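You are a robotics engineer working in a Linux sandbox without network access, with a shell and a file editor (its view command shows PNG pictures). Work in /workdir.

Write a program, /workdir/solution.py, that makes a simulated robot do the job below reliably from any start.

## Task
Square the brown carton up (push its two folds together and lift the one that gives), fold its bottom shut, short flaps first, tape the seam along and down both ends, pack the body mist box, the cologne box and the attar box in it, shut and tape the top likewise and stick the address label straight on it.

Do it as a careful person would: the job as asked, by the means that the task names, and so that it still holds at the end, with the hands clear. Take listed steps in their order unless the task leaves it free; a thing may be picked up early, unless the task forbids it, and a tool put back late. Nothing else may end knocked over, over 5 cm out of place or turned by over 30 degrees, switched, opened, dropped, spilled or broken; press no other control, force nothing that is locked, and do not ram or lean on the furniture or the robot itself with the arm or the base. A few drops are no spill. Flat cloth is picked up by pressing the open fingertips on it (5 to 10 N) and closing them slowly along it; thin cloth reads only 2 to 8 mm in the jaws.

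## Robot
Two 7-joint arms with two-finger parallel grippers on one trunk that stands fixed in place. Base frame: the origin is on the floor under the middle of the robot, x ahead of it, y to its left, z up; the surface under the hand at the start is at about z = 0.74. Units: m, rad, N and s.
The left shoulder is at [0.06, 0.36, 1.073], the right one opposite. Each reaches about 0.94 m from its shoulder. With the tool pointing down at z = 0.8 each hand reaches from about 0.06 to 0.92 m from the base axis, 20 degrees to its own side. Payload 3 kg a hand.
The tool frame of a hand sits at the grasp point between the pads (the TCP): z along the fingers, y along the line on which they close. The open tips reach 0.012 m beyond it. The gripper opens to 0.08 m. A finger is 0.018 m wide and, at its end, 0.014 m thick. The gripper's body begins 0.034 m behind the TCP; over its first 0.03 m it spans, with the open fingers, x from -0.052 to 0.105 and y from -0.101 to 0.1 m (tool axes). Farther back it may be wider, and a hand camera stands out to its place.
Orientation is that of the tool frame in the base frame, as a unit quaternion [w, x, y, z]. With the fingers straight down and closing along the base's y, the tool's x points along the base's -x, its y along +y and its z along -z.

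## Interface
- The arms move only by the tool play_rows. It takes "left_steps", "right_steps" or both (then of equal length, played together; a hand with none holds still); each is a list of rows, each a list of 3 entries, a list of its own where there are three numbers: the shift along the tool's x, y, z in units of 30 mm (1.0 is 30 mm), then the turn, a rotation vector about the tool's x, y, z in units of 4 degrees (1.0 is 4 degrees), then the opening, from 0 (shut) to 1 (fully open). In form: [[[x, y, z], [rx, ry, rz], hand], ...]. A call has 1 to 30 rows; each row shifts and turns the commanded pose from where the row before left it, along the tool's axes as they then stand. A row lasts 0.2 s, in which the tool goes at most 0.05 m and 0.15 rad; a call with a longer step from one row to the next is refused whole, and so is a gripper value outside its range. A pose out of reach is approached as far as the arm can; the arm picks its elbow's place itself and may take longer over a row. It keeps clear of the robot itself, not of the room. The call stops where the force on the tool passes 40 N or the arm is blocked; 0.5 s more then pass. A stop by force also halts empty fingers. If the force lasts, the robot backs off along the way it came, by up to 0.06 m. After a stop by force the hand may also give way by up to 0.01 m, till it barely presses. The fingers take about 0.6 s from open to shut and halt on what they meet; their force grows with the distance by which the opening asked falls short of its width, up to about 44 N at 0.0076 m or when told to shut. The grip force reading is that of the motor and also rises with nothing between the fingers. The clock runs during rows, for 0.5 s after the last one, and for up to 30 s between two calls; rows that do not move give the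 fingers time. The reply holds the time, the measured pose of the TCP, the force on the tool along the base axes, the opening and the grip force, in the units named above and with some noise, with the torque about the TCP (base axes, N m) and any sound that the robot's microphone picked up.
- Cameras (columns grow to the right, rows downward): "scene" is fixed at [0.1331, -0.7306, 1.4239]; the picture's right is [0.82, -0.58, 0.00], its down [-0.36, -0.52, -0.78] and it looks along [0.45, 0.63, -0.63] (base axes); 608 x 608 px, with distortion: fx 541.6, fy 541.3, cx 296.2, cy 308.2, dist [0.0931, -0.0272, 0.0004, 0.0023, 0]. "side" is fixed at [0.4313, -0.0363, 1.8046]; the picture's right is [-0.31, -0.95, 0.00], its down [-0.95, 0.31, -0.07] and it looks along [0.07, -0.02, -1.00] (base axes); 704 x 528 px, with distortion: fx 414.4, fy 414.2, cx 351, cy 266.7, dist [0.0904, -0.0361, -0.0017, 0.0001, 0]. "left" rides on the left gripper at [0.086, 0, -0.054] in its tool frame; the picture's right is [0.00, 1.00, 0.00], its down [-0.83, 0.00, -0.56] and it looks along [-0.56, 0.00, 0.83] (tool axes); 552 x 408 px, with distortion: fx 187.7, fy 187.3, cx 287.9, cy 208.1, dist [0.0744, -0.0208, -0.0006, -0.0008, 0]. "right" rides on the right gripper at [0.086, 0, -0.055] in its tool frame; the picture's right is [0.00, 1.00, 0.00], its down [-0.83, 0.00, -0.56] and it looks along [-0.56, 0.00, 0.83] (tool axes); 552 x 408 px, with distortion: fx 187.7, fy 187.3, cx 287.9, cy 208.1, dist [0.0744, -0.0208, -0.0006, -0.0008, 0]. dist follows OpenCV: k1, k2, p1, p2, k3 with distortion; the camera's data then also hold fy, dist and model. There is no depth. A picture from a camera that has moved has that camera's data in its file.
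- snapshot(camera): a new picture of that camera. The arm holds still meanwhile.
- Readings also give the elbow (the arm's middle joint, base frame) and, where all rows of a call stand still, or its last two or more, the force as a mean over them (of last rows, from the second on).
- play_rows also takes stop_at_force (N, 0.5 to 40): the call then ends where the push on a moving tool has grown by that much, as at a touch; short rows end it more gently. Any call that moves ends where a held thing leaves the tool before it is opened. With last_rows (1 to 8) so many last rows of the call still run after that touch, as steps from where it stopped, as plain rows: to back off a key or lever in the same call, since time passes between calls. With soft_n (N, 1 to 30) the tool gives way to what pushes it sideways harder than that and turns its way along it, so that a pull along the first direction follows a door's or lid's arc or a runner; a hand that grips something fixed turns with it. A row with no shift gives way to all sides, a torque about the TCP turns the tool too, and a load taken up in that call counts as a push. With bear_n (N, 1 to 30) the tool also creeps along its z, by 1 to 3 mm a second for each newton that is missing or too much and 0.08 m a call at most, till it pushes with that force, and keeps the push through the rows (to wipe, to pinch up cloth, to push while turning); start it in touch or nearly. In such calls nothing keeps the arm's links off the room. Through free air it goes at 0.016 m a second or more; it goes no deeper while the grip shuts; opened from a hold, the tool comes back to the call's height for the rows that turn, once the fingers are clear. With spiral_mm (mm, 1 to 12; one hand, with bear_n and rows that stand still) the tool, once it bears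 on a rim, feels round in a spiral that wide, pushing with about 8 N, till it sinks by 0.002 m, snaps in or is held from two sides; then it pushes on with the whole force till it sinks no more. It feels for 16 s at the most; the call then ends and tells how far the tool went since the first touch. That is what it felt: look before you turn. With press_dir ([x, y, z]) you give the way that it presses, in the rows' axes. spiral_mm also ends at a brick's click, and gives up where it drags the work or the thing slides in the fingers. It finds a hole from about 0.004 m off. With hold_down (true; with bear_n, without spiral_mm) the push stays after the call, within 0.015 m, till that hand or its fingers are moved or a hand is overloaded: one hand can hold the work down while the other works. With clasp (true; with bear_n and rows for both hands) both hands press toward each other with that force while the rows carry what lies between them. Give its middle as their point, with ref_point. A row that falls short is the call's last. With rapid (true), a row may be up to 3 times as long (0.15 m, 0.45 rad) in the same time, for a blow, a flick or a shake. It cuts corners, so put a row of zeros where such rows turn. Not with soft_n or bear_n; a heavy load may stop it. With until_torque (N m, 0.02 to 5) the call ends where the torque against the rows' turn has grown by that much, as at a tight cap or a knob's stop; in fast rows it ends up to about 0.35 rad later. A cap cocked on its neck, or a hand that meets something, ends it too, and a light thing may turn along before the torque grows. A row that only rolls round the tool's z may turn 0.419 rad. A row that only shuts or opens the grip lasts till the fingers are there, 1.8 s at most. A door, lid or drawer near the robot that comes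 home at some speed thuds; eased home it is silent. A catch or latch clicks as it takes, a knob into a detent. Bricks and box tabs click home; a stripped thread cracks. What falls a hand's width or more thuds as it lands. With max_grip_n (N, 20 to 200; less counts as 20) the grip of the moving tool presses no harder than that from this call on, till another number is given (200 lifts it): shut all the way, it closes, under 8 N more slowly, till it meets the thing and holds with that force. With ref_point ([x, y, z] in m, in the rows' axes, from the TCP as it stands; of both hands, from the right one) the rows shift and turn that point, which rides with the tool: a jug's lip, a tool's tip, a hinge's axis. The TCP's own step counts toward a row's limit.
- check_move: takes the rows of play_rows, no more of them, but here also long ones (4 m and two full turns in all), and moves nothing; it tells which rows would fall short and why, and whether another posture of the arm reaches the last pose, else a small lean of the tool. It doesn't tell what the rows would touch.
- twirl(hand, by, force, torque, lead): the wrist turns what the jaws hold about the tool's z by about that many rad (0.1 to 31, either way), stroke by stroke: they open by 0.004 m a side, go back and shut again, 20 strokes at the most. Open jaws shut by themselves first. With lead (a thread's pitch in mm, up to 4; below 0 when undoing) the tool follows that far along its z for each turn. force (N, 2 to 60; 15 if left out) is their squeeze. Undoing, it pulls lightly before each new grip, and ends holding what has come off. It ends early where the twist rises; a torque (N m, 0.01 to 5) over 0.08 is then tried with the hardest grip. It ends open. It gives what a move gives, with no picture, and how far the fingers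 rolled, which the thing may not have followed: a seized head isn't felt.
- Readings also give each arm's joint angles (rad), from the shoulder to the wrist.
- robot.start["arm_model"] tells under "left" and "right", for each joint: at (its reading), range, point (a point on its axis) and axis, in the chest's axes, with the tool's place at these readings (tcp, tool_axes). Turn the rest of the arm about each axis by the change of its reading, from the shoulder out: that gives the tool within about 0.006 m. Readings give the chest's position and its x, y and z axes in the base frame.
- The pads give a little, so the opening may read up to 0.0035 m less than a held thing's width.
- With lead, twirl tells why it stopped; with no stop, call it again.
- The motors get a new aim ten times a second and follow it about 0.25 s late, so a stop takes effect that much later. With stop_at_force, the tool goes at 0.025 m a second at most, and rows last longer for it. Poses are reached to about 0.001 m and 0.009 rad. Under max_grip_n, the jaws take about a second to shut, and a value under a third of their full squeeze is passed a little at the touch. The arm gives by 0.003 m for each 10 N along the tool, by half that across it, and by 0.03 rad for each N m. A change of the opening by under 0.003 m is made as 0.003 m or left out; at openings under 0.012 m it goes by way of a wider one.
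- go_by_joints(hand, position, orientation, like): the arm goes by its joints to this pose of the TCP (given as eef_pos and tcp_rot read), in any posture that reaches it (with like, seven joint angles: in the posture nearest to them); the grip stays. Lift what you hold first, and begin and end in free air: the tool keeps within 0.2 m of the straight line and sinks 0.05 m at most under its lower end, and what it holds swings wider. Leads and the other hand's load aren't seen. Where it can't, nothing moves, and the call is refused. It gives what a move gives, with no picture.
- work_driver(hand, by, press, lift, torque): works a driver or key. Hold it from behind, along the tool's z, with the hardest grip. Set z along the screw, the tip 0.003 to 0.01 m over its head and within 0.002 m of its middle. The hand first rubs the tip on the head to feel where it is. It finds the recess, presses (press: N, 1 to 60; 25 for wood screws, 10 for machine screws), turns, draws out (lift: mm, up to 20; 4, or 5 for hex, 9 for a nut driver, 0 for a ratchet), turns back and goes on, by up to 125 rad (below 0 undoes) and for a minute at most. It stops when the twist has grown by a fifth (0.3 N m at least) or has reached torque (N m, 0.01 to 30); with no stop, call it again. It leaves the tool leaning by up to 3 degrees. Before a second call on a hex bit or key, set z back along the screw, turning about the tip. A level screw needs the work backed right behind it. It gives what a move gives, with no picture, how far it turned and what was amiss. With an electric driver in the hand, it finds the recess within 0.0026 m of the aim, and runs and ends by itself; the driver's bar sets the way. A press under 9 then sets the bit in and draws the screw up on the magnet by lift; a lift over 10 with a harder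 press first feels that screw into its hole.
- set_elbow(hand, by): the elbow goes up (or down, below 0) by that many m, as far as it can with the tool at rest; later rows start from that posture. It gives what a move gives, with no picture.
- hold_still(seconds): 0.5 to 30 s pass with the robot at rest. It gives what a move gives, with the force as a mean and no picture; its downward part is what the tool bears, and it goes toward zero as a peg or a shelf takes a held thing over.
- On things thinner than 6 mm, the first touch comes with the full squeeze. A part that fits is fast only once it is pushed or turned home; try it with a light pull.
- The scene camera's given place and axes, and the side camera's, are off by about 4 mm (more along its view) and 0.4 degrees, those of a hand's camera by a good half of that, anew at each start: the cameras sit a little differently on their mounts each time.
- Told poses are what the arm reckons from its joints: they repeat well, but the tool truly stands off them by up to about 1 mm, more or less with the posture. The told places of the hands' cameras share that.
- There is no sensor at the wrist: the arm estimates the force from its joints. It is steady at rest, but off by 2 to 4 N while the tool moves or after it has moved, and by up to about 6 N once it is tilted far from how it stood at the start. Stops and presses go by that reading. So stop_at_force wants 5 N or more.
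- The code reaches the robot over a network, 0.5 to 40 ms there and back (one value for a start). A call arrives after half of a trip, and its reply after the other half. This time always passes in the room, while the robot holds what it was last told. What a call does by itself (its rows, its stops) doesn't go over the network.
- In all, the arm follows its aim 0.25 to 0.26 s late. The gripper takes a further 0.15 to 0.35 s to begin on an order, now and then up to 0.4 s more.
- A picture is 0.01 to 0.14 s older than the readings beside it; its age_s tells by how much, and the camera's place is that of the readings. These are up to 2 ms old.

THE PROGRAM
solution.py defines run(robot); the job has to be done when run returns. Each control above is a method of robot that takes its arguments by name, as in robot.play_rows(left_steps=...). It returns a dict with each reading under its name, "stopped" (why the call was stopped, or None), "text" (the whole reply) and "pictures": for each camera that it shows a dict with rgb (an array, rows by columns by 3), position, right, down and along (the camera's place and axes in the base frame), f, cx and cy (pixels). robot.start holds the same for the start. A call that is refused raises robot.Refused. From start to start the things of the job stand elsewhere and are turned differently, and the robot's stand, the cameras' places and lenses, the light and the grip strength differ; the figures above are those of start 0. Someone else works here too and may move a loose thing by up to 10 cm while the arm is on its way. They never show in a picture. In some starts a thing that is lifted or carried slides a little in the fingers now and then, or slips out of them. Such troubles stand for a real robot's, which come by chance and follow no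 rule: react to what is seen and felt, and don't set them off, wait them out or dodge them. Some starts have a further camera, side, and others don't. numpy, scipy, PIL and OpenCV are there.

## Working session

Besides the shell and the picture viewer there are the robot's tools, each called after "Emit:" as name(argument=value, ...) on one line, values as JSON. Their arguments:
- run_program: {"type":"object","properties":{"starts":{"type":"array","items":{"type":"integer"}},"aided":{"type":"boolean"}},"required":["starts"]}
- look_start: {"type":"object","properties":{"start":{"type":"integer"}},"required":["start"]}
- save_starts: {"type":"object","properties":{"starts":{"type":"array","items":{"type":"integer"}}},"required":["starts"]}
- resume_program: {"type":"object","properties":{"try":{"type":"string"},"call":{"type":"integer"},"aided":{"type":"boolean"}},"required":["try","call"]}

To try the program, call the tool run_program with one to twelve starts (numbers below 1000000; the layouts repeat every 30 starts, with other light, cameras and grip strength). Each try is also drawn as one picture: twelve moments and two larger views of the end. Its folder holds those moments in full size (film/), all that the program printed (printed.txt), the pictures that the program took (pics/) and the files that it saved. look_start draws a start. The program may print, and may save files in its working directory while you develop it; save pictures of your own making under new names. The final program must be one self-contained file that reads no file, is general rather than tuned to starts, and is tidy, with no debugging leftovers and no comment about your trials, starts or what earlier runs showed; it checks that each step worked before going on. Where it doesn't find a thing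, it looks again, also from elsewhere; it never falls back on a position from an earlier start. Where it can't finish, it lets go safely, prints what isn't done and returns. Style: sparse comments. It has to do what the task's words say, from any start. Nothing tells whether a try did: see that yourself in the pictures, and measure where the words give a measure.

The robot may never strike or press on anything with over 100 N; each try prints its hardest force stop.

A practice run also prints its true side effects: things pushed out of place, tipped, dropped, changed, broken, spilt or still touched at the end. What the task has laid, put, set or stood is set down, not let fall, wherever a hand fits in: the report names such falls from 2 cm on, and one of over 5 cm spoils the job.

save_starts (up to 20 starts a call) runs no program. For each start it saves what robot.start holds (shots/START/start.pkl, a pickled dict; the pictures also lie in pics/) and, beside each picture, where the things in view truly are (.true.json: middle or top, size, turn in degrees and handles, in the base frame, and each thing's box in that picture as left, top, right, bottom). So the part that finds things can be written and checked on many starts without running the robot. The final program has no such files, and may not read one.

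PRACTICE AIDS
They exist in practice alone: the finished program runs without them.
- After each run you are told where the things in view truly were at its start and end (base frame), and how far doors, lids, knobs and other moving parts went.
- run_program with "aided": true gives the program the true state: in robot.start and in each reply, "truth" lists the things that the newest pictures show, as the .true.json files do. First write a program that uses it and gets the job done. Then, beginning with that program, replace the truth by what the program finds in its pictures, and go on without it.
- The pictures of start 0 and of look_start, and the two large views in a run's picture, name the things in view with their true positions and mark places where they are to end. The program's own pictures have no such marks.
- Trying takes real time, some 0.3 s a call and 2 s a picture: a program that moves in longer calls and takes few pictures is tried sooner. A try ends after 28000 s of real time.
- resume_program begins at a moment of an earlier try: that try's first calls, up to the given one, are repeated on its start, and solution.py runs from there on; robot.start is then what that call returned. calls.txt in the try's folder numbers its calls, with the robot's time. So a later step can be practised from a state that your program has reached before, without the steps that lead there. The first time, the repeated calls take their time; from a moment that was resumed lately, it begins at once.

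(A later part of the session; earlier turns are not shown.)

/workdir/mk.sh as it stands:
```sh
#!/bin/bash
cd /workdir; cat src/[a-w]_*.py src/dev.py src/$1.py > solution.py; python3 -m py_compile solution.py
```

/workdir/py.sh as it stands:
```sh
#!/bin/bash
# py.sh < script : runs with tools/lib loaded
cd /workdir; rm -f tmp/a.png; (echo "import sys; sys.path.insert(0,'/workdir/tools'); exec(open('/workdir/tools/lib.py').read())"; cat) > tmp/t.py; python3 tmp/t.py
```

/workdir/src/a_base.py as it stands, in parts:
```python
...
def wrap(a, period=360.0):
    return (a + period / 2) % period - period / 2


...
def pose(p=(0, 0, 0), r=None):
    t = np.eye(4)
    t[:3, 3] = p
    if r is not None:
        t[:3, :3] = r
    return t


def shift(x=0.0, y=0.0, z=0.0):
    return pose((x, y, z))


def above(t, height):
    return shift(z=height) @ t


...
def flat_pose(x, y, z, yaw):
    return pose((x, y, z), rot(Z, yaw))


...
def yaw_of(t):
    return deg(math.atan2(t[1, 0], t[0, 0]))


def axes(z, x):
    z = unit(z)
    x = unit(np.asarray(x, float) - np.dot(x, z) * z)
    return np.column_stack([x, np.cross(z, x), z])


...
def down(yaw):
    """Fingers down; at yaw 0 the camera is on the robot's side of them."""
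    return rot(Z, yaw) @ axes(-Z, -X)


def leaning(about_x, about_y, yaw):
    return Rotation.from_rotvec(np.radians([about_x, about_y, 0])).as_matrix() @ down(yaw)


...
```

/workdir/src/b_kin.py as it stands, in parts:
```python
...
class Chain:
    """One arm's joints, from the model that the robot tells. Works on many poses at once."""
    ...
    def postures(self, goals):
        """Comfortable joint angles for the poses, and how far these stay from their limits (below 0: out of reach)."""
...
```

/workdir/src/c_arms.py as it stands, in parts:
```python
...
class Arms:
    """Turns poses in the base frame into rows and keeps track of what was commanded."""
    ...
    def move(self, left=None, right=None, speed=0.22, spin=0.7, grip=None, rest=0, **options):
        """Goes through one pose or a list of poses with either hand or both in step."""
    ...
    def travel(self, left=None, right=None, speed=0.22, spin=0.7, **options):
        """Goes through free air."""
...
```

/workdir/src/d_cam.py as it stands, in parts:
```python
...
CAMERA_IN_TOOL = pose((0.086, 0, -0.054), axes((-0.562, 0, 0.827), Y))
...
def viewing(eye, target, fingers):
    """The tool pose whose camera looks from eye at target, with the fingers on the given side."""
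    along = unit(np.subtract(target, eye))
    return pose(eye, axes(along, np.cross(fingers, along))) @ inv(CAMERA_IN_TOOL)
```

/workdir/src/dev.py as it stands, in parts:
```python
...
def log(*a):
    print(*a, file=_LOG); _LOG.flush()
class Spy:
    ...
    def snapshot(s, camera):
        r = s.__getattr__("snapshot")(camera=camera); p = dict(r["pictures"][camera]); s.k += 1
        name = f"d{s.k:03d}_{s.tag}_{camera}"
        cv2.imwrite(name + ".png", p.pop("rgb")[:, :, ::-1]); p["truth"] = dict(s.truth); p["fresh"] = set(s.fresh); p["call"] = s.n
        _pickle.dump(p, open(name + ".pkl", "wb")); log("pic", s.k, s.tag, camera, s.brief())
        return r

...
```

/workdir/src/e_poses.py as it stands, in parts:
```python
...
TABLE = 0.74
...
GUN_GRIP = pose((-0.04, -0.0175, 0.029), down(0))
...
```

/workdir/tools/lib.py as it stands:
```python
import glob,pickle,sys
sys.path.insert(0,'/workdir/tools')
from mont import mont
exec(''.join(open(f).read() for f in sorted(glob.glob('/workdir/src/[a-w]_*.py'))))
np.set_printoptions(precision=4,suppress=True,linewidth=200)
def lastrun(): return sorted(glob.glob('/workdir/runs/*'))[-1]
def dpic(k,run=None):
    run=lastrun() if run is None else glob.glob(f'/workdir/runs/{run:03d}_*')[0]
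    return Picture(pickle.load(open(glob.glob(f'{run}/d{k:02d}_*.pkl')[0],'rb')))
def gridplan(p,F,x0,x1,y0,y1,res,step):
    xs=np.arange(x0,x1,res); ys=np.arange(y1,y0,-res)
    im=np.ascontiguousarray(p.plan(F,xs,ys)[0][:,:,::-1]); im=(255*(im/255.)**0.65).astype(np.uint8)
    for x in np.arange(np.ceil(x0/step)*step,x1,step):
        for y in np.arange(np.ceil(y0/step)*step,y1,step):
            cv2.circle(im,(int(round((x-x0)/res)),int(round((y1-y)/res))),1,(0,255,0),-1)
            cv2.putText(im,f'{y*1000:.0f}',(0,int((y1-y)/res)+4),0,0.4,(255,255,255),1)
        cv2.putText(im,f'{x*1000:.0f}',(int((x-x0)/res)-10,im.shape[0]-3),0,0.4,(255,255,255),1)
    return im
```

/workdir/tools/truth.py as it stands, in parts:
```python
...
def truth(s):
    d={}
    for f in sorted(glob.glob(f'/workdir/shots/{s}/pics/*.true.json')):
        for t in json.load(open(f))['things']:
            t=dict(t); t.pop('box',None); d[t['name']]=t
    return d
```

View /workdir/tmp/a.png

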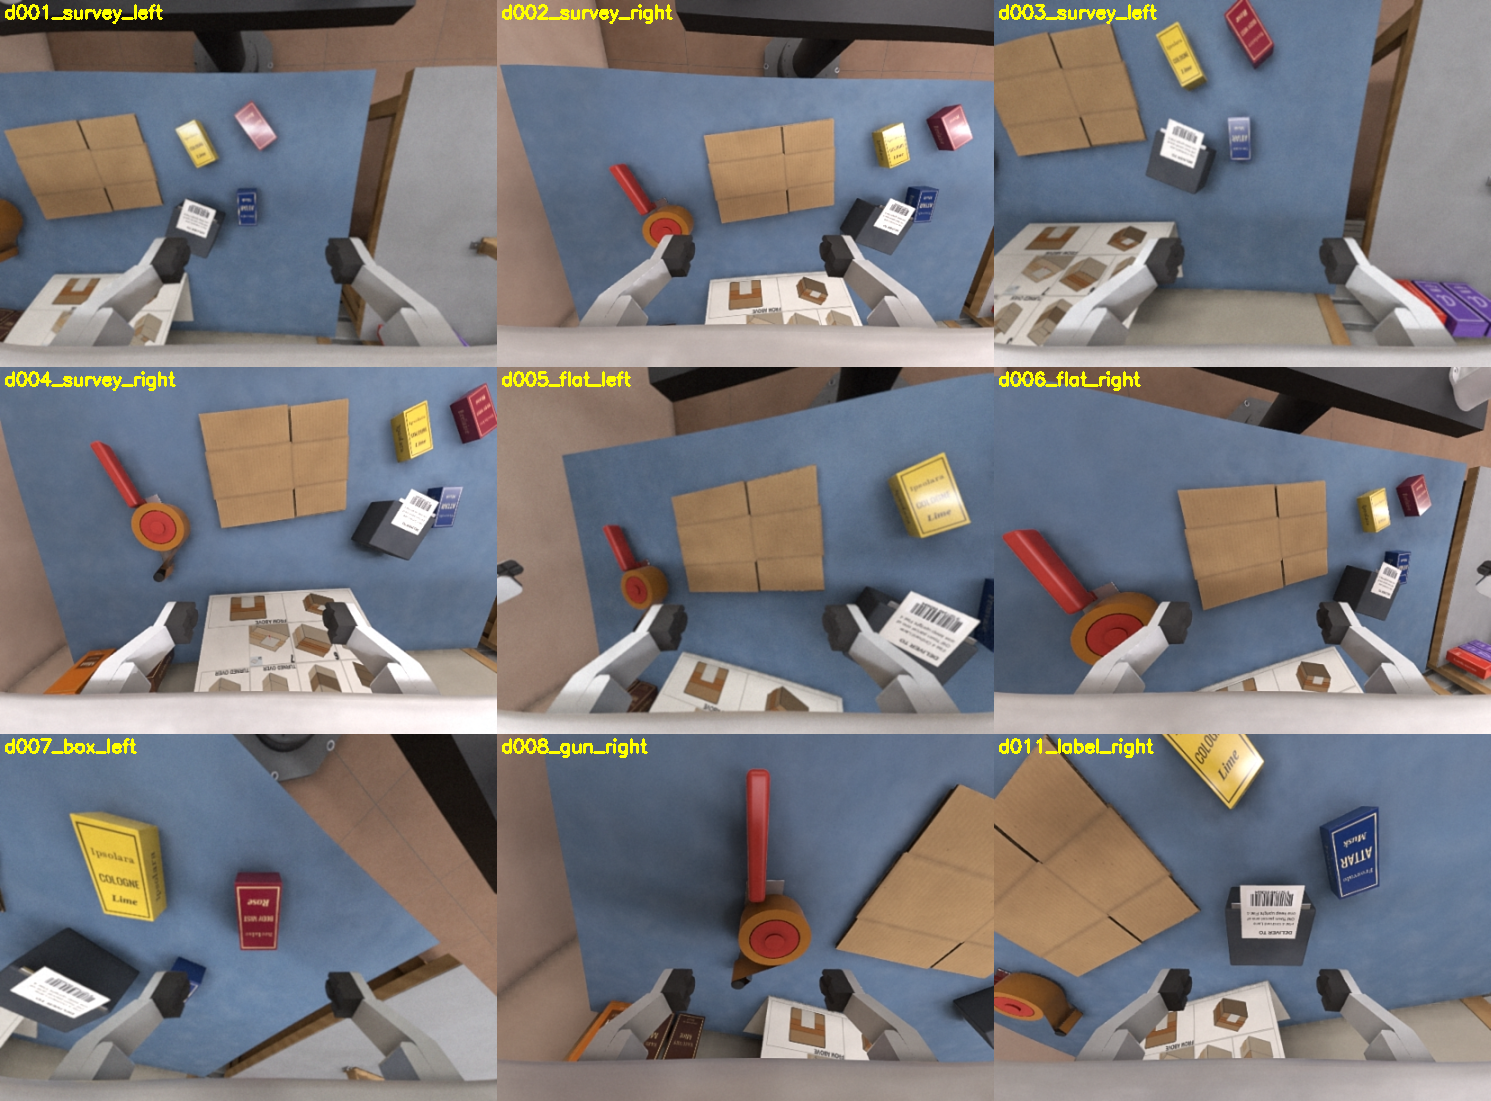

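```bash
cd /workdir && cat > src/x1.py <<'E'
def run(robot):
    robot=Spy(robot); a=Arms(robot)
    def pics(tag,*hs):
        robot.tag=tag
        for h in hs: robot.snapshot(camera=h)
    def go(l,r):
        l,r=[t if t is not None and a.chains[h].postures(t)[1][0]>0.03 else None for h,t in zip(HANDS,(l,r))]
        if l is None and r is None: log('skip'); return
        try: a.travel(l,r)
        except Failed as e: log('fail',e)
    def T(n): t=robot.truth[n]; return flat_pose(*t['centre'],t['yaw'])
    for x in (0.42,0.6):
        go(*[viewing((x,y,1.2),(x+0.12,y*0.9,TABLE),X) for y in (0.2,-0.36)]); pics('survey',L,R)
    C=T('brown carton')@shift(0.07)
    go(*[viewing(np.minimum(C[:3,3]+(-0.04,y,0.36),(0.62,9,9)),C[:3,3]+(0.03,0.2*y,0),X) for y in (0.16,-0.16)]); pics('flat',L,R)
    G=T('red tape gun'); G[2,3]=TABLE
    for i,n in enumerate(('body mist box','cologne box','attar box')):
        B=T(n); yaw=wrap(yaw_of(B)+90+50,180)-50
        go(pose(B[:3,3]+Z*0.14,down(yaw))@shift(0.035),above(G@GUN_GRIP,0.16)); pics('box',L)
        if i==0: pics('gun',R)
    a.move(above(a.aim[L],0.1),above(a.aim[R],0.08))
    go(pose((0.45,0.3,1.1),down(-40)),T('address label')@pose((0.02,-0.03,0.13),axes(-Z,-Y))); pics('label',R)
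    go(pose((0.5,0.5,1.2),leaning(80,0,-90)),None); pics('away',L)
E
./mk.sh x1
```

```text
(no output)
```

Emit:
run_program(starts=[0,1,2,3,5,6,7,8,10], aided=true)

```text
start 0: the program ran to its end; ended at 26 s after 21 calls; force stops 0; side effects: none; picture: runs/035_start0/film.png
truly, at the start (base frame, m): brown carton middle [0.498, -0.147, 0.742], turned -76.0 degrees; body mist box middle [0.406, 0.089, 0.758], turned -33.0 degrees; brown carton inside top [0.455, -0.158, 0.813], turned -76.0 degrees; cologne box middle [0.665, 0.143, 0.758], turned -73.0 degrees; attar box middle [0.525, 0.048, 0.758], turned 152.0 degrees; address label middle [0.636, -0.085, 0.815], turned -77.0 degrees; brown carton back top flap middle [0.616, -0.262, 0.751], turned to 0.0 degrees (shut 90.0, open 0.0); brown carton right top flap middle [0.62, -0.292, 0.744], turned to -0.0 degrees (shut 90.0, open 0.0); brown carton back wall middle [0.533, -0.283, 0.751], turned to 178.0 degrees (shut 90.0, open 0.0); brown carton right wall middle [0.54, -0.312, 0.744], turned to 2.0 degrees (shut 90.0, open 0.0); brown carton back bottom flap middle [0.449, -0.304, 0.751], turned to 0.0 degrees (shut 90.0, open 0.0); brown carton front top flap middle [0.582, -0.126, 0.742], turned to 0.0 degrees (shut 90.0, open 0.0); brown carton right bottom flap middle [0.46, -0.332, 0.744], turned to -0.0 degrees (shut 90.0, open 0.0); label feeder middle [0.678, -0.076, 0.777], turned -77.0 degrees; brown carton left top flap middle [0.571, -0.098, 0.748], turned to 0.0 degrees (shut 90.0, open 0.0); red tape gun middle [0.469, -0.477, 0.769], turned 13.0 degrees
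truly, at the end (base frame, m): body mist box middle [0.406, 0.089, 0.758], turned -33.0 degrees; brown carton inside top [0.455, -0.158, 0.813], turned -76.0 degrees; cologne box middle [0.665, 0.143, 0.758], turned -73.0 degrees; attar box middle [0.525, 0.048, 0.758], turned 152.0 degrees; address label middle [0.636, -0.085, 0.815], turned -77.0 degrees; label feeder middle [0.678, -0.076, 0.777], turned -77.0 degrees; brown carton left top flap middle [0.571, -0.098, 0.748], turned to 0.0 degrees (shut 90.0, open 0.0); brown carton front top flap middle [0.582, -0.126, 0.742], turned to 0.0 degrees (shut 90.0, open 0.0); brown carton left wall middle [0.491, -0.118, 0.748], turned to 2.0 degrees (shut 90.0, open 0.0); brown carton back top flap middle [0.616, -0.262, 0.751], turned to 0.0 degrees (shut 90.0, open 0.0); brown carton right top flap middle [0.62, -0.292, 0.744], turned to -0.0 degrees (shut 90.0, open 0.0); brown carton back wall middle [0.533, -0.283, 0.751], turned to 178.0 degrees (shut 90.0, open 0.0); brown carton left bottom flap middle [0.411, -0.138, 0.748], turned to 0.0 degrees (shut 90.0, open 0.0); brown carton front bottom flap middle [0.415, -0.169, 0.742], turned to 0.0 degrees (shut 90.0, open 0.0); brown carton right wall middle [0.54, -0.312, 0.744], turned to 2.0 degrees (shut 90.0, open 0.0); brown carton back bottom flap middle [0.449, -0.304, 0.751], turned to 0.0 degrees (shut 90.0, open 0.0)
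truly, parts that move: brown carton back top flap turns from 90 (shut) to 0 (open) degrees: 0 at the start, 0 to 0 on the way, 0 at the end; brown carton right top flap turns from 90 (shut) to 0 (open) degrees: -0 at the start, -0 to -0 on the way, -0 at the end; brown carton back wall turns from 90 (shut) to 0 (open) degrees: 178 at the start, 178 to 178 on the way, 178 at the end; brown carton right wall turns from 90 (shut) to 0 (open) degrees: 2 at the start, 2 to 2 on the way, 2 at the end; brown carton back bottom flap turns from 90 (shut) to 0 (open) degrees: 0 at the start, 0 to 0 on the way, 0 at the end; brown carton front top flap turns from 90 (shut) to 0 (open) degrees: 0 at the start, 0 to 0 on the way, 0 at the end; brown carton right bottom flap turns from 90 (shut) to 0 (open) degrees: -0 at the start, -0 to -0 on the way, -0 at the end; brown carton left top flap turns from 90 (shut) to 0 (open) degrees: 0 at the start, 0 to 0 on the way, 0 at the end

start 1: the program ran to its end; ended at 24 s after 21 calls; force stops 0; side effects: none; picture: runs/035_start1/film.png
truly, at the start (base frame, m): brown carton middle [0.414, -0.254, 0.742], turned -35.0 degrees; body mist box middle [0.376, -0.015, 0.758], turned 167.0 degrees; brown carton inside top [0.388, -0.29, 0.813], turned -35.0 degrees; cologne box middle [0.503, -0.007, 0.758], turned 86.0 degrees; attar box middle [0.362, 0.161, 0.758], turned 63.0 degrees; address label middle [0.623, 0.015, 0.815], turned -113.0 degrees; brown carton back wall middle [0.529, -0.333, 0.751], turned to 178.0 degrees (shut 90.0, open 0.0); brown carton back bottom flap middle [0.479, -0.404, 0.751], turned to 0.0 degrees (shut 90.0, open 0.0); brown carton back top flap middle [0.578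, -0.262, 0.751], turned to 0.0 degrees (shut 90.0, open 0.0); red tape gun middle [0.593, -0.63, 0.769], turned -15.0 degrees; brown carton left top flap middle [0.436, -0.169, 0.748], turned to 0.0 degrees (shut 90.0, open 0.0); label feeder middle [0.662, -0.003, 0.777], turned -113.0 degrees; brown carton front bottom flap middle [0.364, -0.325, 0.742], turned to 0.0 degrees (shut 90.0, open 0.0); brown carton left wall middle [0.389, -0.237, 0.748], turned to 2.0 degrees (shut 90.0, open 0.0); brown carton left bottom flap middle [0.342, -0.304, 0.748], turned to 0.0 degrees (shut 90.0, open 0.0); brown carton front top flap middle [0.463, -0.183, 0.742], turned to 0.0 degrees (shut 90.0, open 0.0)
truly, at the end (base frame, m): brown carton middle [0.414, -0.254, 0.742], turned -35.0 degrees; body mist box middle [0.376, -0.015, 0.758], turned 167.0 degrees; brown carton inside top [0.388, -0.29, 0.813], turned -35.0 degrees; cologne box middle [0.503, -0.007, 0.758], turned 86.0 degrees; attar box middle [0.362, 0.161, 0.758], turned 63.0 degrees; address label middle [0.623, 0.015, 0.815], turned -113.0 degrees; label feeder middle [0.662, -0.003, 0.777], turned -113.0 degrees; brown carton left top flap middle [0.436, -0.169, 0.748], turned to 0.0 degrees (shut 90.0, open 0.0); brown carton front top flap middle [0.463, -0.183, 0.742], turned to 0.0 degrees (shut 90.0, open 0.0); brown carton back top flap middle [0.578, -0.262, 0.751], turned to 0.0 degrees (shut 90.0, open 0.0); brown carton right top flap middle [0.6, -0.283, 0.744], turned to -0.0 degrees (shut 90.0, open 0.0); brown carton left wall middle [0.389, -0.237, 0.748], turned to 2.0 degrees (shut 90.0, open 0.0); brown carton back wall middle [0.529, -0.333, 0.751], turned to 178.0 degrees (shut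 90.0, open 0.0); brown carton left bottom flap middle [0.342, -0.304, 0.748], turned to 0.0 degrees (shut 90.0, open 0.0); brown carton front bottom flap middle [0.364, -0.325, 0.742], turned to 0.0 degrees (shut 90.0, open 0.0)
truly, parts that move: brown carton back wall turns from 90 (shut) to 0 (open) degrees: 178 at the start, 178 to 178 on the way, 178 at the end; brown carton back bottom flap turns from 90 (shut) to 0 (open) degrees: 0 at the start, 0 to 0 on the way, 0 at the end; brown carton back top flap turns from 90 (shut) to 0 (open) degrees: 0 at the start, 0 to 0 on the way, 0 at the end; brown carton left top flap turns from 90 (shut) to 0 (open) degrees: 0 at the start, 0 to 0 on the way, 0 at the end; brown carton front bottom flap turns from 90 (shut) to 0 (open) degrees: 0 at the start, 0 to 0 on the way, 0 at the end; brown carton left wall turns from 90 (shut) to 0 (open) degrees: 2 at the start, 2 to 2 on the way, 2 at the end; brown carton left bottom flap turns from 90 (shut) to 0 (open) degrees: 0 at the start, 0 to 0 on the way, 0 at the end; brown carton front top flap turns from 90 (shut) to 0 (open) degrees: 0 at the start, 0 to 0 on the way, 0 at the end

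start 2: the program ran to its end; ended at 21 s after 21 calls; force stops 0; side effects: none; picture: runs/035_start2/film.png
truly, at the start (base frame, m): brown carton middle [0.418, -0.192, 0.742], turned -108.0 degrees; body mist box middle [0.279, 0.058, 0.758], turned -126.0 degrees; brown carton inside top [0.376, -0.178, 0.813], turned -108.0 degrees; cologne box middle [0.482, 0.129, 0.758], turned -32.0 degrees; attar box middle [0.58, 0.123, 0.758], turned 5.0 degrees; address label middle [0.588, -0.01, 0.815], turned -90.0 degrees; brown carton left top flap middle [0.506, -0.189, 0.748], turned to 0.0 degrees (shut 90.0, open 0.0); brown carton front top flap middle [0.5, -0.219, 0.742], turned to 0.0 degrees (shut 90.0, open 0.0); brown carton back top flap middle [0.458, -0.352, 0.751], turned to 0.0 degrees (shut 90.0, open 0.0); brown carton left wall middle [0.427, -0.163, 0.748], turned to 2.0 degrees (shut 90.0, open 0.0); brown carton back wall middle [0.375, -0.325, 0.751], turned to 178.0 degrees (shut 90.0, open 0.0); brown carton right top flap middle [0.445, -0.379, 0.744], turned to -0.0 degrees (shut 90.0, open 0.0); brown carton right wall middle [0.366, -0.354, 0.744], turned to 2.0 degrees (shut 90.0, open 0.0); brown carton left bottom flap middle [0.349, -0.138, 0.748], turned to 0.0 degrees (shut 90.0, open 0.0); brown carton front bottom flap middle [0.336, -0.166, 0.742], turned to 0.0 degrees (shut 90.0, open 0.0); label feeder middle [0.631, -0.01, 0.777], turned -90.0 degrees
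truly, at the end (base frame, m): brown carton middle [0.418, -0.192, 0.742], turned -108.0 degrees; body mist box middle [0.279, 0.058, 0.758], turned -126.0 degrees; brown carton inside top [0.376, -0.178, 0.813], turned -108.0 degrees; cologne box middle [0.482, 0.129, 0.758], turned -32.0 degrees; attar box middle [0.58, 0.123, 0.758], turned 5.0 degrees; address label middle [0.588, -0.01, 0.815], turned -90.0 degrees; label feeder middle [0.631, -0.01, 0.777], turned -90.0 degrees; brown carton left top flap middle [0.506, -0.189, 0.748], turned to 0.0 degrees (shut 90.0, open 0.0); brown carton left wall middle [0.427, -0.163, 0.748], turned to 2.0 degrees (shut 90.0, open 0.0); brown carton front top flap middle [0.5, -0.219, 0.742], turned to 0.0 degrees (shut 90.0, open 0.0); brown carton left bottom flap middle [0.349, -0.138, 0.748], turned to 0.0 degrees (shut 90.0, open 0.0); brown carton front bottom flap middle [0.336, -0.166, 0.742], turned to 0.0 degrees (shut 90.0, open 0.0); brown carton back top flap middle [0.458, -0.352, 0.751], turned to 0.0 degrees (shut 90.0, open 0.0); brown carton back wall middle [0.375, -0.325, 0.751], turned to 178.0 degrees (shut 90.0, open 0.0); brown carton right top flap middle [0.445, -0.379, 0.744], turned to -0.0 degrees (shut 90.0, open 0.0); carton leaflet middle [0.839, -0.33, 0.873], turned -90.0 degrees
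truly, parts that move: brown carton left top flap turns from 90 (shut) to 0 (open) degrees: 0 at the start, 0 to 0 on the way, 0 at the end; brown carton front top flap turns from 90 (shut) to 0 (open) degrees: 0 at the start, 0 to 0 on the way, 0 at the end; brown carton back top flap turns from 90 (shut) to 0 (open) degrees: 0 at the start, 0 to 0 on the way, 0 at the end; brown carton left wall turns from 90 (shut) to 0 (open) degrees: 2 at the start, 2 to 2 on the way, 2 at the end; brown carton back wall turns from 90 (shut) to 0 (open) degrees: 178 at the start, 178 to 178 on the way, 178 at the end; brown carton right top flap turns from 90 (shut) to 0 (open) degrees: -0 at the start, -0 to -0 on the way, -0 at the end; brown carton right wall turns from 90 (shut) to 0 (open) degrees: 2 at the start, 2 to 2 on the way, 2 at the end; brown carton left bottom flap turns from 90 (shut) to 0 (open) degrees: 0 at the start, 0 to 0 on the way, 0 at the end

start 3: the program ran to its end; ended at 26 s after 21 calls; force stops 0; side effects: none; picture: runs/035_start3/film.png
truly, at the start (base frame, m): brown carton middle [0.395, -0.14, 0.742], turned -90.0 degrees; body mist box middle [0.294, 0.041, 0.758], turned -79.0 degrees; brown carton inside top [0.35, -0.14, 0.813], turned -90.0 degrees; cologne box middle [0.56, 0.113, 0.758], turned 125.0 degrees; attar box middle [0.416, 0.213, 0.758], turned -43.0 degrees; address label middle [0.588, -0.01, 0.815], turned -90.0 degrees; brown carton back top flap middle [0.481, -0.28, 0.751], turned to 0.0 degrees (shut 90.0, open 0.0); brown carton right top flap middle [0.477, -0.31, 0.744], turned to -0.0 degrees (shut 90.0, open 0.0); carton leaflet middle [0.839, -0.33, 0.873], turned -90.0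 degrees; brown carton front top flap middle [0.481, -0.14, 0.742], turned to 0.0 degrees (shut 90.0, open 0.0); brown carton back wall middle [0.395, -0.28, 0.751], turned to 178.0 degrees (shut 90.0, open 0.0); brown carton left top flap middle [0.477, -0.11, 0.748], turned to 0.0 degrees (shut 90.0, open 0.0); brown carton right wall middle [0.395, -0.31, 0.744], turned to 2.0 degrees (shut 90.0, open 0.0); label feeder middle [0.631, -0.01, 0.777], turned -90.0 degrees; brown carton left wall middle [0.395, -0.11, 0.748], turned to 2.0 degrees (shut 90.0, open 0.0); brown carton back bottom flap middle [0.309, -0.28, 0.751], turned to 0.0 degrees (shut 90.0, open 0.0)
truly, at the end (base frame, m): brown carton middle [0.395, -0.14, 0.742], turned -90.0 degrees; body mist box middle [0.294, 0.041, 0.758], turned -79.0 degrees; brown carton inside top [0.35, -0.14, 0.813], turned -90.0 degrees; cologne box middle [0.56, 0.113, 0.758], turned 125.0 degrees; attar box middle [0.416, 0.213, 0.758], turned -43.0 degrees; address label middle [0.588, -0.01, 0.815], turned -90.0 degrees; label feeder middle [0.631, -0.01, 0.777], turned -90.0 degrees; brown carton left top flap middle [0.477, -0.11, 0.748], turned to 0.0 degrees (shut 90.0, open 0.0); brown carton front top flap middle [0.481, -0.14, 0.742], turned to 0.0 degrees (shut 90.0, open 0.0); brown carton left wall middle [0.395, -0.11, 0.748], turned to 2.0 degrees (shut 90.0, open 0.0); brown carton left bottom flap middle [0.313, -0.11, 0.748], turned to 0.0 degrees (shut 90.0, open 0.0); brown carton back top flap middle [0.481, -0.28, 0.751], turned to 0.0 degrees (shut 90.0, open 0.0); brown carton front bottom flap middle [0.309, -0.14, 0.742], turned to 0.0 degrees (shut 90.0, open 0.0); brown carton right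 top flap middle [0.477, -0.31, 0.744], turned to -0.0 degrees (shut 90.0, open 0.0); brown carton back wall middle [0.395, -0.28, 0.751], turned to 178.0 degrees (shut 90.0, open 0.0); brown carton right wall middle [0.395, -0.31, 0.744], turned to 2.0 degrees (shut 90.0, open 0.0)
truly, parts that move: brown carton back top flap turns from 90 (shut) to 0 (open) degrees: 0 at the start, 0 to 0 on the way, 0 at the end; brown carton right top flap turns from 90 (shut) to 0 (open) degrees: -0 at the start, -0 to -0 on the way, -0 at the end; brown carton front top flap turns from 90 (shut) to 0 (open) degrees: 0 at the start, 0 to 0 on the way, 0 at the end; brown carton back wall turns from 90 (shut) to 0 (open) degrees: 178 at the start, 178 to 178 on the way, 178 at the end; brown carton left top flap turns from 90 (shut) to 0 (open) degrees: 0 at the start, 0 to 0 on the way, 0 at the end; brown carton right wall turns from 90 (shut) to 0 (open) degrees: 2 at the start, 2 to 2 on the way, 2 at the end; brown carton left wall turns from 90 (shut) to 0 (open) degrees: 2 at the start, 2 to 2 on the way, 2 at the end; brown carton back bottom flap turns from 90 (shut) to 0 (open) degrees: 0 at the start, 0 to 0 on the way, 0 at the end

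start 5: the program ran to its end; ended at 22 s after 21 calls; force stops 0; side effects: none; picture: runs/035_start5/film.png
truly, at the start (base frame, m): brown carton middle [0.41, -0.047, 0.742], turned -93.0 degrees; body mist box middle [0.335, 0.321, 0.758], turned 100.0 degrees; brown carton inside top [0.366, -0.045, 0.813], turned -93.0 degrees; cologne box middle [0.381, 0.169, 0.758], turned 66.0 degrees; attar box middle [0.605, 0.269, 0.758], turned -42.0 degrees; address label middle [0.557, 0.061, 0.815], turned -76.0 degrees; brown carton back top flap middle [0.49, -0.191, 0.751], turned to 0.0 degrees (shut 90.0, open 0.0); carton leaflet middle [0.802, -0.116, 0.873], turned -89.0 degrees; brown carton front top flap middle [0.496, -0.051, 0.742], turned to 0.0 degrees (shut 90.0, open 0.0); brown carton right top flap middle [0.484, -0.22, 0.744], turned to -0.0 degrees (shut 90.0, open 0.0); brown carton left top flap middle [0.494, -0.021, 0.748], turned to 0.0 degrees (shut 90.0, open 0.0); label feeder middle [0.599, 0.072, 0.777], turned -76.0 degrees; brown carton back wall middle [0.404, -0.186, 0.751], turned to 178.0 degrees (shut 90.0, open 0.0); brown carton right wall middle [0.402, -0.217, 0.744], turned to 2.0 degrees (shut 90.0, open 0.0); brown carton left wall middle [0.412, -0.017, 0.748], turned to 2.0 degrees (shut 90.0, open 0.0); brown carton back bottom flap middle [0.317, -0.182, 0.751], turned to 0.0 degrees (shut 90.0, open 0.0)
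truly, at the end (base frame, m): body mist box middle [0.335, 0.321, 0.758], turned 100.0 degrees; brown carton inside top [0.366, -0.045, 0.813], turned -93.0 degrees; cologne box middle [0.381, 0.169, 0.758], turned 66.0 degrees; attar box middle [0.605, 0.269, 0.758], turned -42.0 degrees; address label middle [0.557, 0.061, 0.815], turned -76.0 degrees; label feeder middle [0.599, 0.072, 0.777], turned -76.0 degrees; brown carton left top flap middle [0.494, -0.021, 0.748], turned to 0.0 degrees (shut 90.0, open 0.0); brown carton front top flap middle [0.496, -0.051, 0.742], turned to 0.0 degrees (shut 90.0, open 0.0); brown carton left wall middle [0.412, -0.017, 0.748], turned to 2.0 degrees (shut 90.0, open 0.0); brown carton left bottom flap middle [0.329, -0.013, 0.748], turned to 0.0 degrees (shut 90.0, open 0.0); brown carton back top flap middle [0.49, -0.191, 0.751], turned to 0.0 degrees (shut 90.0, open 0.0); brown carton front bottom flap middle [0.324, -0.043, 0.742], turned to 0.0 degrees (shut 90.0, open 0.0); brown carton back wall middle [0.404, -0.186, 0.751], turned to 178.0 degrees (shut 90.0, open 0.0); carton leaflet middle [0.802, -0.116, 0.873], turned -89.0 degrees; brown carton right top flap middle [0.484, -0.22, 0.744], turned to -0.0 degrees (shut 90.0, open 0.0); brown carton right wall middle [0.402, -0.217, 0.744], turned to 2.0 degrees (shut 90.0, open 0.0)
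truly, parts that move: brown carton back top flap turns from 90 (shut) to 0 (open) degrees: 0 at the start, 0 to 0 on the way, 0 at the end; brown carton front top flap turns from 90 (shut) to 0 (open) degrees: 0 at the start, 0 to 0 on the way, 0 at the end; brown carton right top flap turns from 90 (shut) to 0 (open) degrees: -0 at the start, -0 to -0 on the way, -0 at the end; brown carton left top flap turns from 90 (shut) to 0 (open) degrees: 0 at the start, 0 to 0 on the way, 0 at the end; brown carton back wall turns from 90 (shut) to 0 (open) degrees: 178 at the start, 178 to 178 on the way, 178 at the end; brown carton right wall turns from 90 (shut) to 0 (open) degrees: 2 at the start, 2 to 2 on the way, 2 at the end; brown carton left wall turns from 90 (shut) to 0 (open) degrees: 2 at the start, 2 to 2 on the way, 2 at the end; brown carton back bottom flap turns from 90 (shut) to 0 (open) degrees: 0 at the start, 0 to 0 on the way, 0 at the end

start 6: the program ran to its end; ended at 20 s after 21 calls; force stops 0; side effects: none; picture: runs/035_start6/film.png
truly, at the start (base frame, m): brown carton middle [0.495, -0.24, 0.742], turned -90.0 degrees; body mist box middle [0.556, -0.054, 0.758], turned -161.0 degrees; brown carton inside top [0.45, -0.24, 0.813], turned -90.0 degrees; cologne box middle [0.635, 0.081, 0.758], turned -140.0 degrees; attar box middle [0.374, 0.044, 0.758], turned -153.0 degrees; address label middle [0.688, -0.11, 0.815], turned -90.0 degrees; brown carton back wall middle [0.495, -0.38, 0.751], turned to 178.0 degrees (shut 90.0, open 0.0); brown carton back top flap middle [0.581, -0.38, 0.751], turned to 0.0 degrees (shut 90.0, open 0.0); brown carton back bottom flap middle [0.409, -0.38, 0.751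], turned to 0.0 degrees (shut 90.0, open 0.0); brown carton left wall middle [0.495, -0.21, 0.748], turned to 2.0 degrees (shut 90.0, open 0.0); brown carton front top flap middle [0.581, -0.24, 0.742], turned to 0.0 degrees (shut 90.0, open 0.0); brown carton front bottom flap middle [0.409, -0.24, 0.742], turned to 0.0 degrees (shut 90.0, open 0.0); brown carton left top flap middle [0.577, -0.21, 0.748], turned to 0.0 degrees (shut 90.0, open 0.0); label feeder middle [0.731, -0.11, 0.777], turned -90.0 degrees; brown carton left bottom flap middle [0.413, -0.21, 0.748], turned to 0.0 degrees (shut 90.0, open 0.0); red tape gun middle [0.554, -0.656, 0.769], turned 10.0 degrees
truly, at the end (base frame, m): brown carton middle [0.495, -0.24, 0.742], turned -90.0 degrees; body mist box middle [0.556, -0.054, 0.758], turned -161.0 degrees; brown carton inside top [0.45, -0.24, 0.813], turned -90.0 degrees; cologne box middle [0.635, 0.081, 0.758], turned -140.0 degrees; attar box middle [0.374, 0.044, 0.758], turned -153.0 degrees; address label middle [0.688, -0.11, 0.815], turned -90.0 degrees; label feeder middle [0.731, -0.11, 0.777], turned -90.0 degrees; brown carton left top flap middle [0.577, -0.21, 0.748], turned to 0.0 degrees (shut 90.0, open 0.0); brown carton front top flap middle [0.581, -0.24, 0.742], turned to 0.0 degrees (shut 90.0, open 0.0); brown carton left wall middle [0.495, -0.21, 0.748], turned to 2.0 degrees (shut 90.0, open 0.0); brown carton left bottom flap middle [0.413, -0.21, 0.748], turned to 0.0 degrees (shut 90.0, open 0.0); brown carton back top flap middle [0.581, -0.38, 0.751], turned to 0.0 degrees (shut 90.0, open 0.0); brown carton front bottom flap middle [0.409, -0.24, 0.742], turned to 0.0 degrees (shut 90.0, open 0.0);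 brown carton back wall middle [0.495, -0.38, 0.751], turned to 178.0 degrees (shut 90.0, open 0.0); brown carton back bottom flap middle [0.409, -0.38, 0.751], turned to 0.0 degrees (shut 90.0, open 0.0); carton leaflet middle [0.939, -0.43, 0.873], turned -90.0 degrees
truly, parts that move: brown carton back wall turns from 90 (shut) to 0 (open) degrees: 178 at the start, 178 to 178 on the way, 178 at the end; brown carton back top flap turns from 90 (shut) to 0 (open) degrees: 0 at the start, 0 to 0 on the way, 0 at the end; brown carton back bottom flap turns from 90 (shut) to 0 (open) degrees: 0 at the start, 0 to 0 on the way, 0 at the end; brown carton left wall turns from 90 (shut) to 0 (open) degrees: 2 at the start, 2 to 2 on the way, 2 at the end; brown carton front top flap turns from 90 (shut) to 0 (open) degrees: 0 at the start, 0 to 0 on the way, 0 at the end; brown carton front bottom flap turns from 90 (shut) to 0 (open) degrees: 0 at the start, 0 to 0 on the way, 0 at the end; brown carton left top flap turns from 90 (shut) to 0 (open) degrees: 0 at the start, 0 to 0 on the way, 0 at the end; brown carton left bottom flap turns from 90 (shut) to 0 (open) degrees: 0 at the start, 0 to 0 on the way, 0 at the end

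start 7: the program ran to its end; ended at 25 s after 21 calls; force stops 0; side effects: none; picture: runs/035_start7/film.png
truly, at the start (base frame, m): brown carton middle [0.372, -0.231, 0.742], turned -66.0 degrees; body mist box middle [0.273, -0.051, 0.758], turned -86.0 degrees; brown carton inside top [0.331, -0.25, 0.813], turned -66.0 degrees; cologne box middle [0.4, 0.021, 0.758], turned -27.0 degrees; attar box middle [0.437, 0.181, 0.758], turned -83.0 degrees; address label middle [0.6, -0.041, 0.815], turned -88.0 degrees; label feeder middle [0.643, -0.039, 0.777], turned -88.0 degrees; brown carton back top flap middle [0.507, -0.324, 0.751], turned to 0.0 degrees (shut 90.0, open 0.0); brown carton back wall middle [0.429, -0.359, 0.751], turned to 178.0 degrees (shut 90.0, open 0.0); brown carton right bottom flap middle [0.366, -0.42, 0.744], turned to -0.0 degrees (shut 90.0, open 0.0); brown carton back bottom flap middle [0.35, -0.394, 0.751], turned to 0.0 degrees (shut 90.0, open 0.0); brown carton left top flap middle [0.435, -0.17, 0.748], turned to 0.0 degrees (shut 90.0, open 0.0); red tape gun middle [0.546, -0.638, 0.769], turned 15.0 degrees; brown carton front top flap middle [0.45, -0.196, 0.742], turned to 0.0 degrees (shut 90.0, open 0.0); brown carton left wall middle [0.359, -0.204, 0.748], turned to 2.0 degrees (shut 90.0, open 0.0); brown carton front bottom flap middle [0.293, -0.267, 0.742], turned to 0.0 degrees (shut 90.0, open 0.0)
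truly, at the end (base frame, m): brown carton middle [0.372, -0.231, 0.742], turned -66.0 degrees; body mist box middle [0.273, -0.051, 0.758], turned -86.0 degrees; brown carton inside top [0.331, -0.25, 0.813], turned -66.0 degrees; cologne box middle [0.4, 0.021, 0.758], turned -27.0 degrees; attar box middle [0.437, 0.181, 0.758], turned -83.0 degrees; address label middle [0.6, -0.041, 0.815], turned -88.0 degrees; label feeder middle [0.643, -0.039, 0.777], turned -88.0 degrees; brown carton left top flap middle [0.435, -0.17, 0.748], turned to 0.0 degrees (shut 90.0, open 0.0); brown carton front top flap middle [0.45, -0.196, 0.742], turned to 0.0 degrees (shut 90.0, open 0.0); brown carton left wall middle [0.359, -0.204, 0.748], turned to 2.0 degrees (shut 90.0, open 0.0); brown carton back top flap middle [0.507, -0.324, 0.751], turned to 0.0 degrees (shut 90.0, open 0.0); brown carton back wall middle [0.429, -0.359, 0.751], turned to 178.0 degrees (shut 90.0, open 0.0); brown carton left bottom flap middle [0.284, -0.238, 0.748], turned to 0.0 degrees (shut 90.0, open 0.0); carton leaflet middle [0.845, -0.322, 0.873], turned -94.0 degrees; brown carton front bottom flap middle [0.293, -0.267, 0.742], turned to 0.0 degrees (shut 90.0, open 0.0); brown carton back bottom flap middle [0.35, -0.394, 0.751], turned to 0.0 degrees (shut 90.0, open 0.0)
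truly, parts that move: brown carton back top flap turns from 90 (shut) to 0 (open) degrees: 0 at the start, 0 to 0 on the way, 0 at the end; brown carton back wall turns from 90 (shut) to 0 (open) degrees: 178 at the start, 178 to 178 on the way, 178 at the end; brown carton right bottom flap turns from 90 (shut) to 0 (open) degrees: -0 at the start, -0 to -0 on the way, -0 at the end; brown carton back bottom flap turns from 90 (shut) to 0 (open) degrees: 0 at the start, 0 to 0 on the way, 0 at the end; brown carton left top flap turns from 90 (shut) to 0 (open) degrees: 0 at the start, 0 to 0 on the way, 0 at the end; brown carton front top flap turns from 90 (shut) to 0 (open) degrees: 0 at the start, 0 to 0 on the way, 0 at the end; brown carton left wall turns from 90 (shut) to 0 (open) degrees: 2 at the start, 2 to 2 on the way, 2 at the end; brown carton front bottom flap turns from 90 (shut) to 0 (open) degrees: 0 at the start, 0 to 0 on the way, 0 at the end

start 8: the program ran to its end; ended at 24 s after 21 calls; force stops 0; side effects: none; picture: runs/035_start8/film.png
truly, at the start (base frame, m): brown carton middle [0.495, -0.09, 0.742], turned -90.0 degrees; body mist box middle [0.387, 0.097, 0.758], turned -72.0 degrees; brown carton inside top [0.45, -0.09, 0.813], turned -90.0 degrees; cologne box middle [0.598, 0.15, 0.758], turned 178.0 degrees; attar box middle [0.449, 0.232, 0.758], turned -26.0 degrees; address label middle [0.688, 0.04, 0.815], turned -90.0 degrees; brown carton back wall middle [0.495, -0.23, 0.751], turned to 178.0 degrees (shut 90.0, open 0.0); brown carton back top flap middle [0.581, -0.23, 0.751], turned to 0.0 degrees (shut 90.0, open 0.0); brown carton right wall middle [0.495, -0.26, 0.744],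 turned to 2.0 degrees (shut 90.0, open 0.0); brown carton right top flap middle [0.577, -0.26, 0.744], turned to -0.0 degrees (shut 90.0, open 0.0); brown carton back bottom flap middle [0.409, -0.23, 0.751], turned to 0.0 degrees (shut 90.0, open 0.0); brown carton left wall middle [0.495, -0.06, 0.748], turned to 2.0 degrees (shut 90.0, open 0.0); brown carton front top flap middle [0.581, -0.09, 0.742], turned to 0.0 degrees (shut 90.0, open 0.0); brown carton right bottom flap middle [0.413, -0.26, 0.744], turned to -0.0 degrees (shut 90.0, open 0.0); brown carton left top flap middle [0.577, -0.06, 0.748], turned to 0.0 degrees (shut 90.0, open 0.0); brown carton front bottom flap middle [0.409, -0.09, 0.742], turned to 0.0 degrees (shut 90.0, open 0.0)
truly, at the end (base frame, m): brown carton middle [0.495, -0.09, 0.742], turned -90.0 degrees; body mist box middle [0.387, 0.097, 0.758], turned -72.0 degrees; brown carton inside top [0.45, -0.09, 0.813], turned -90.0 degrees; cologne box middle [0.598, 0.15, 0.758], turned 178.0 degrees; attar box middle [0.449, 0.232, 0.758], turned -26.0 degrees; address label middle [0.688, 0.04, 0.815], turned -90.0 degrees; label feeder middle [0.731, 0.04, 0.777], turned -90.0 degrees; brown carton left top flap middle [0.577, -0.06, 0.748], turned to 0.0 degrees (shut 90.0, open 0.0); brown carton front top flap middle [0.581, -0.09, 0.742], turned to 0.0 degrees (shut 90.0, open 0.0); brown carton left wall middle [0.495, -0.06, 0.748], turned to 2.0 degrees (shut 90.0, open 0.0); brown carton left bottom flap middle [0.413, -0.06, 0.748], turned to 0.0 degrees (shut 90.0, open 0.0); brown carton back top flap middle [0.581, -0.23, 0.751], turned to 0.0 degrees (shut 90.0, open 0.0); brown carton front bottom flap middle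 [0.409, -0.09, 0.742], turned to 0.0 degrees (shut 90.0, open 0.0); brown carton right top flap middle [0.577, -0.26, 0.744], turned to -0.0 degrees (shut 90.0, open 0.0); brown carton back wall middle [0.495, -0.23, 0.751], turned to 178.0 degrees (shut 90.0, open 0.0); brown carton right wall middle [0.495, -0.26, 0.744], turned to 2.0 degrees (shut 90.0, open 0.0)
truly, parts that move: brown carton back wall turns from 90 (shut) to 0 (open) degrees: 178 at the start, 178 to 178 on the way, 178 at the end; brown carton back top flap turns from 90 (shut) to 0 (open) degrees: 0 at the start, 0 to 0 on the way, 0 at the end; brown carton right wall turns from 90 (shut) to 0 (open) degrees: 2 at the start, 2 to 2 on the way, 2 at the end; brown carton right top flap turns from 90 (shut) to 0 (open) degrees: -0 at the start, -0 to -0 on the way, -0 at the end; brown carton back bottom flap turns from 90 (shut) to 0 (open) degrees: 0 at the start, 0 to 0 on the way, 0 at the end; brown carton left wall turns from 90 (shut) to 0 (open) degrees: 2 at the start, 2 to 2 on the way, 2 at the end; brown carton front top flap turns from 90 (shut) to 0 (open) degrees: 0 at the start, 0 to 0 on the way, 0 at the end; brown carton right bottom flap turns from 90 (shut) to 0 (open) degrees: -0 at the start, -0 to -0 on the way, -0 at the end

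start 10: the program ran to its end; ended at 24 s after 21 calls; force stops 0; side effects: none; picture: runs/035_start10/film.png
truly, at the start (base frame, m): brown carton middle [0.408, -0.158, 0.742], turned -75.0 degrees; body mist box middle [0.408, -0.001, 0.758], turned -92.0 degrees; brown carton inside top [0.365, -0.17, 0.813], turned -75.0 degrees; cologne box middle [0.586, 0.098, 0.758], turned 40.0 degrees; attar box middle [0.429, 0.108, 0.758], turned -41.0 degrees; address label middle [0.638, -0.062, 0.815], turned -102.0 degrees; brown carton back wall middle [0.445, -0.293, 0.751], turned to 178.0 degrees (shut 90.0, open 0.0); brown carton back top flap middle [0.528, -0.27, 0.751], turned to 0.0 degrees (shut 90.0, open 0.0); brown carton back bottom flap middle [0.362, -0.315, 0.751], turned to 0.0 degrees (shut 90.0, open 0.0); brown carton front top flap middle [0.492, -0.135, 0.742], turned to 0.0 degrees (shut 90.0, open 0.0); brown carton left wall middle [0.4, -0.129, 0.748], turned to 2.0 degrees (shut 90.0, open 0.0); brown carton left top flap middle [0.48, -0.107, 0.748], turned to 0.0 degrees (shut 90.0, open 0.0); brown carton front bottom flap middle [0.325, -0.18, 0.742], turned to 0.0 degrees (shut 90.0, open 0.0); red tape gun middle [0.534, -0.572, 0.769], turned -10.0 degrees; brown carton left bottom flap middle [0.321, -0.15, 0.748], turned to 0.0 degrees (shut 90.0, open 0.0); label feeder middle [0.681, -0.07, 0.777], turned -102.0 degrees
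truly, at the end (base frame, m): brown carton middle [0.408, -0.158, 0.742], turned -75.0 degrees; body mist box middle [0.408, -0.001, 0.758], turned -92.0 degrees; brown carton inside top [0.365, -0.17, 0.813], turned -75.0 degrees; cologne box middle [0.586, 0.098, 0.758], turned 40.0 degrees; attar box middle [0.429, 0.108, 0.758], turned -41.0 degrees; address label middle [0.638, -0.062, 0.815], turned -102.0 degrees; label feeder middle [0.681, -0.07, 0.777], turned -102.0 degrees; brown carton left top flap middle [0.48, -0.107, 0.748], turned to 0.0 degrees (shut 90.0, open 0.0); brown carton front top flap middle [0.492, -0.135, 0.742], turned to 0.0 degrees (shut 90.0, open 0.0); brown carton back top flap middle [0.528, -0.27, 0.751], turned to 0.0 degrees (shut 90.0, open 0.0); brown carton left wall middle [0.4, -0.129, 0.748], turned to 2.0 degrees (shut 90.0, open 0.0); brown carton back wall middle [0.445, -0.293, 0.751], turned to 178.0 degrees (shut 90.0, open 0.0); brown carton left bottom flap middle [0.321, -0.15, 0.748], turned to 0.0 degrees (shut 90.0, open 0.0); brown carton front bottom flap middle [0.325, -0.18, 0.742], turned to 0.0 degrees (shut 90.0, open 0.0); brown carton back bottom flap middle [0.362, -0.315, 0.751], turned to 0.0 degrees (shut 90.0, open 0.0); carton leaflet middle [0.88, -0.363, 0.873], turned -95.0 degrees
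truly, parts that move: brown carton back wall turns from 90 (shut) to 0 (open) degrees: 178 at the start, 178 to 178 on the way, 178 at the end; brown carton back top flap turns from 90 (shut) to 0 (open) degrees: 0 at the start, 0 to 0 on the way, 0 at the end; brown carton back bottom flap turns from 90 (shut) to 0 (open) degrees: 0 at the start, 0 to 0 on the way, 0 at the end; brown carton front top flap turns from 90 (shut) to 0 (open) degrees: 0 at the start, 0 to 0 on the way, 0 at the end; brown carton left wall turns from 90 (shut) to 0 (open) degrees: 2 at the start, 2 to 2 on the way, 2 at the end; brown carton left top flap turns from 90 (shut) to 0 (open) degrees: 0 at the start, 0 to 0 on the way, 0 at the end; brown carton front bottom flap turns from 90 (shut) to 0 (open) degrees: 0 at the start, 0 to 0 on the way, 0 at the end; brown carton left bottom flap turns from 90 (shut) to 0 (open) degrees: 0 at the start, 0 to 0 on the way, 0 at the end
```

```bash
cd /workdir && sed -i 's|go(pose((0.5,0.5,1.2),leaning(80,0,-90)),None); pics(.away.,L)|go(pose((0.5,0.5,1.2),leaning(80,0,90)),pose((0.5,-0.6,1.2),leaning(-80,0,-90))); pics("away",L,R)|' src/x1.py && tail -1 src/x1.py && ./mk.sh x1 && ./py.sh <<'E'
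st=pickle.load(open('shots/0/start.pkl','rb'))
for h,T in ((L,pose((0.5,0.5,1.2),leaning(80,0,90))),(R,pose((0.5,-0.6,1.2),leaning(-80,0,-90))),(L,pose((0.5,0.5,1.2),leaning(110,0,-90))),(R,pose((0.5,-0.6,1.2),leaning(-110,0,90)))):
    print(Chain(st['arm_model'][h],st['chest position']).postures(T),(T@CAMERA_IN_TOOL)[:3,2])
E
```

```text
    go(pose((0.5,0.5,1.2),leaning(80,0,90)),pose((0.5,-0.6,1.2),leaning(-80,0,-90))); pics("away",L,R)
(array([[ 0.0286, -0.2751,  0.112 ,  2.3651, -1.3255,  1.5857,  2.1035]]), array([-0.0265])) [0.     0.9121 0.4099]
(array([[-0.0915, -0.2803, -0.0255,  2.3769, -1.4822,  1.3874,  2.078 ]]), array([-0.001])) [ 0.     -0.9121  0.4099]
(array([[ 0.0684, -0.1012,  0.1257,  2.4522, -1.6864,  1.9398, -0.8467]]), array([0.5847])) [ 0.      0.9695 -0.2453]
(array([[-0.0626, -0.1171, -0.0035,  2.4647, -1.8685,  1.7677, -0.812 ]]), array([0.5721])) [ 0.     -0.9695 -0.2453]
```

```bash
cd /workdir && sed -i 's|leaning(80,0,90)|leaning(110,0,-90)|; s|leaning(-80,0,-90)|leaning(-110,0,90)|' src/x1.py && ./mk.sh x1
```

```text
(no output)
```

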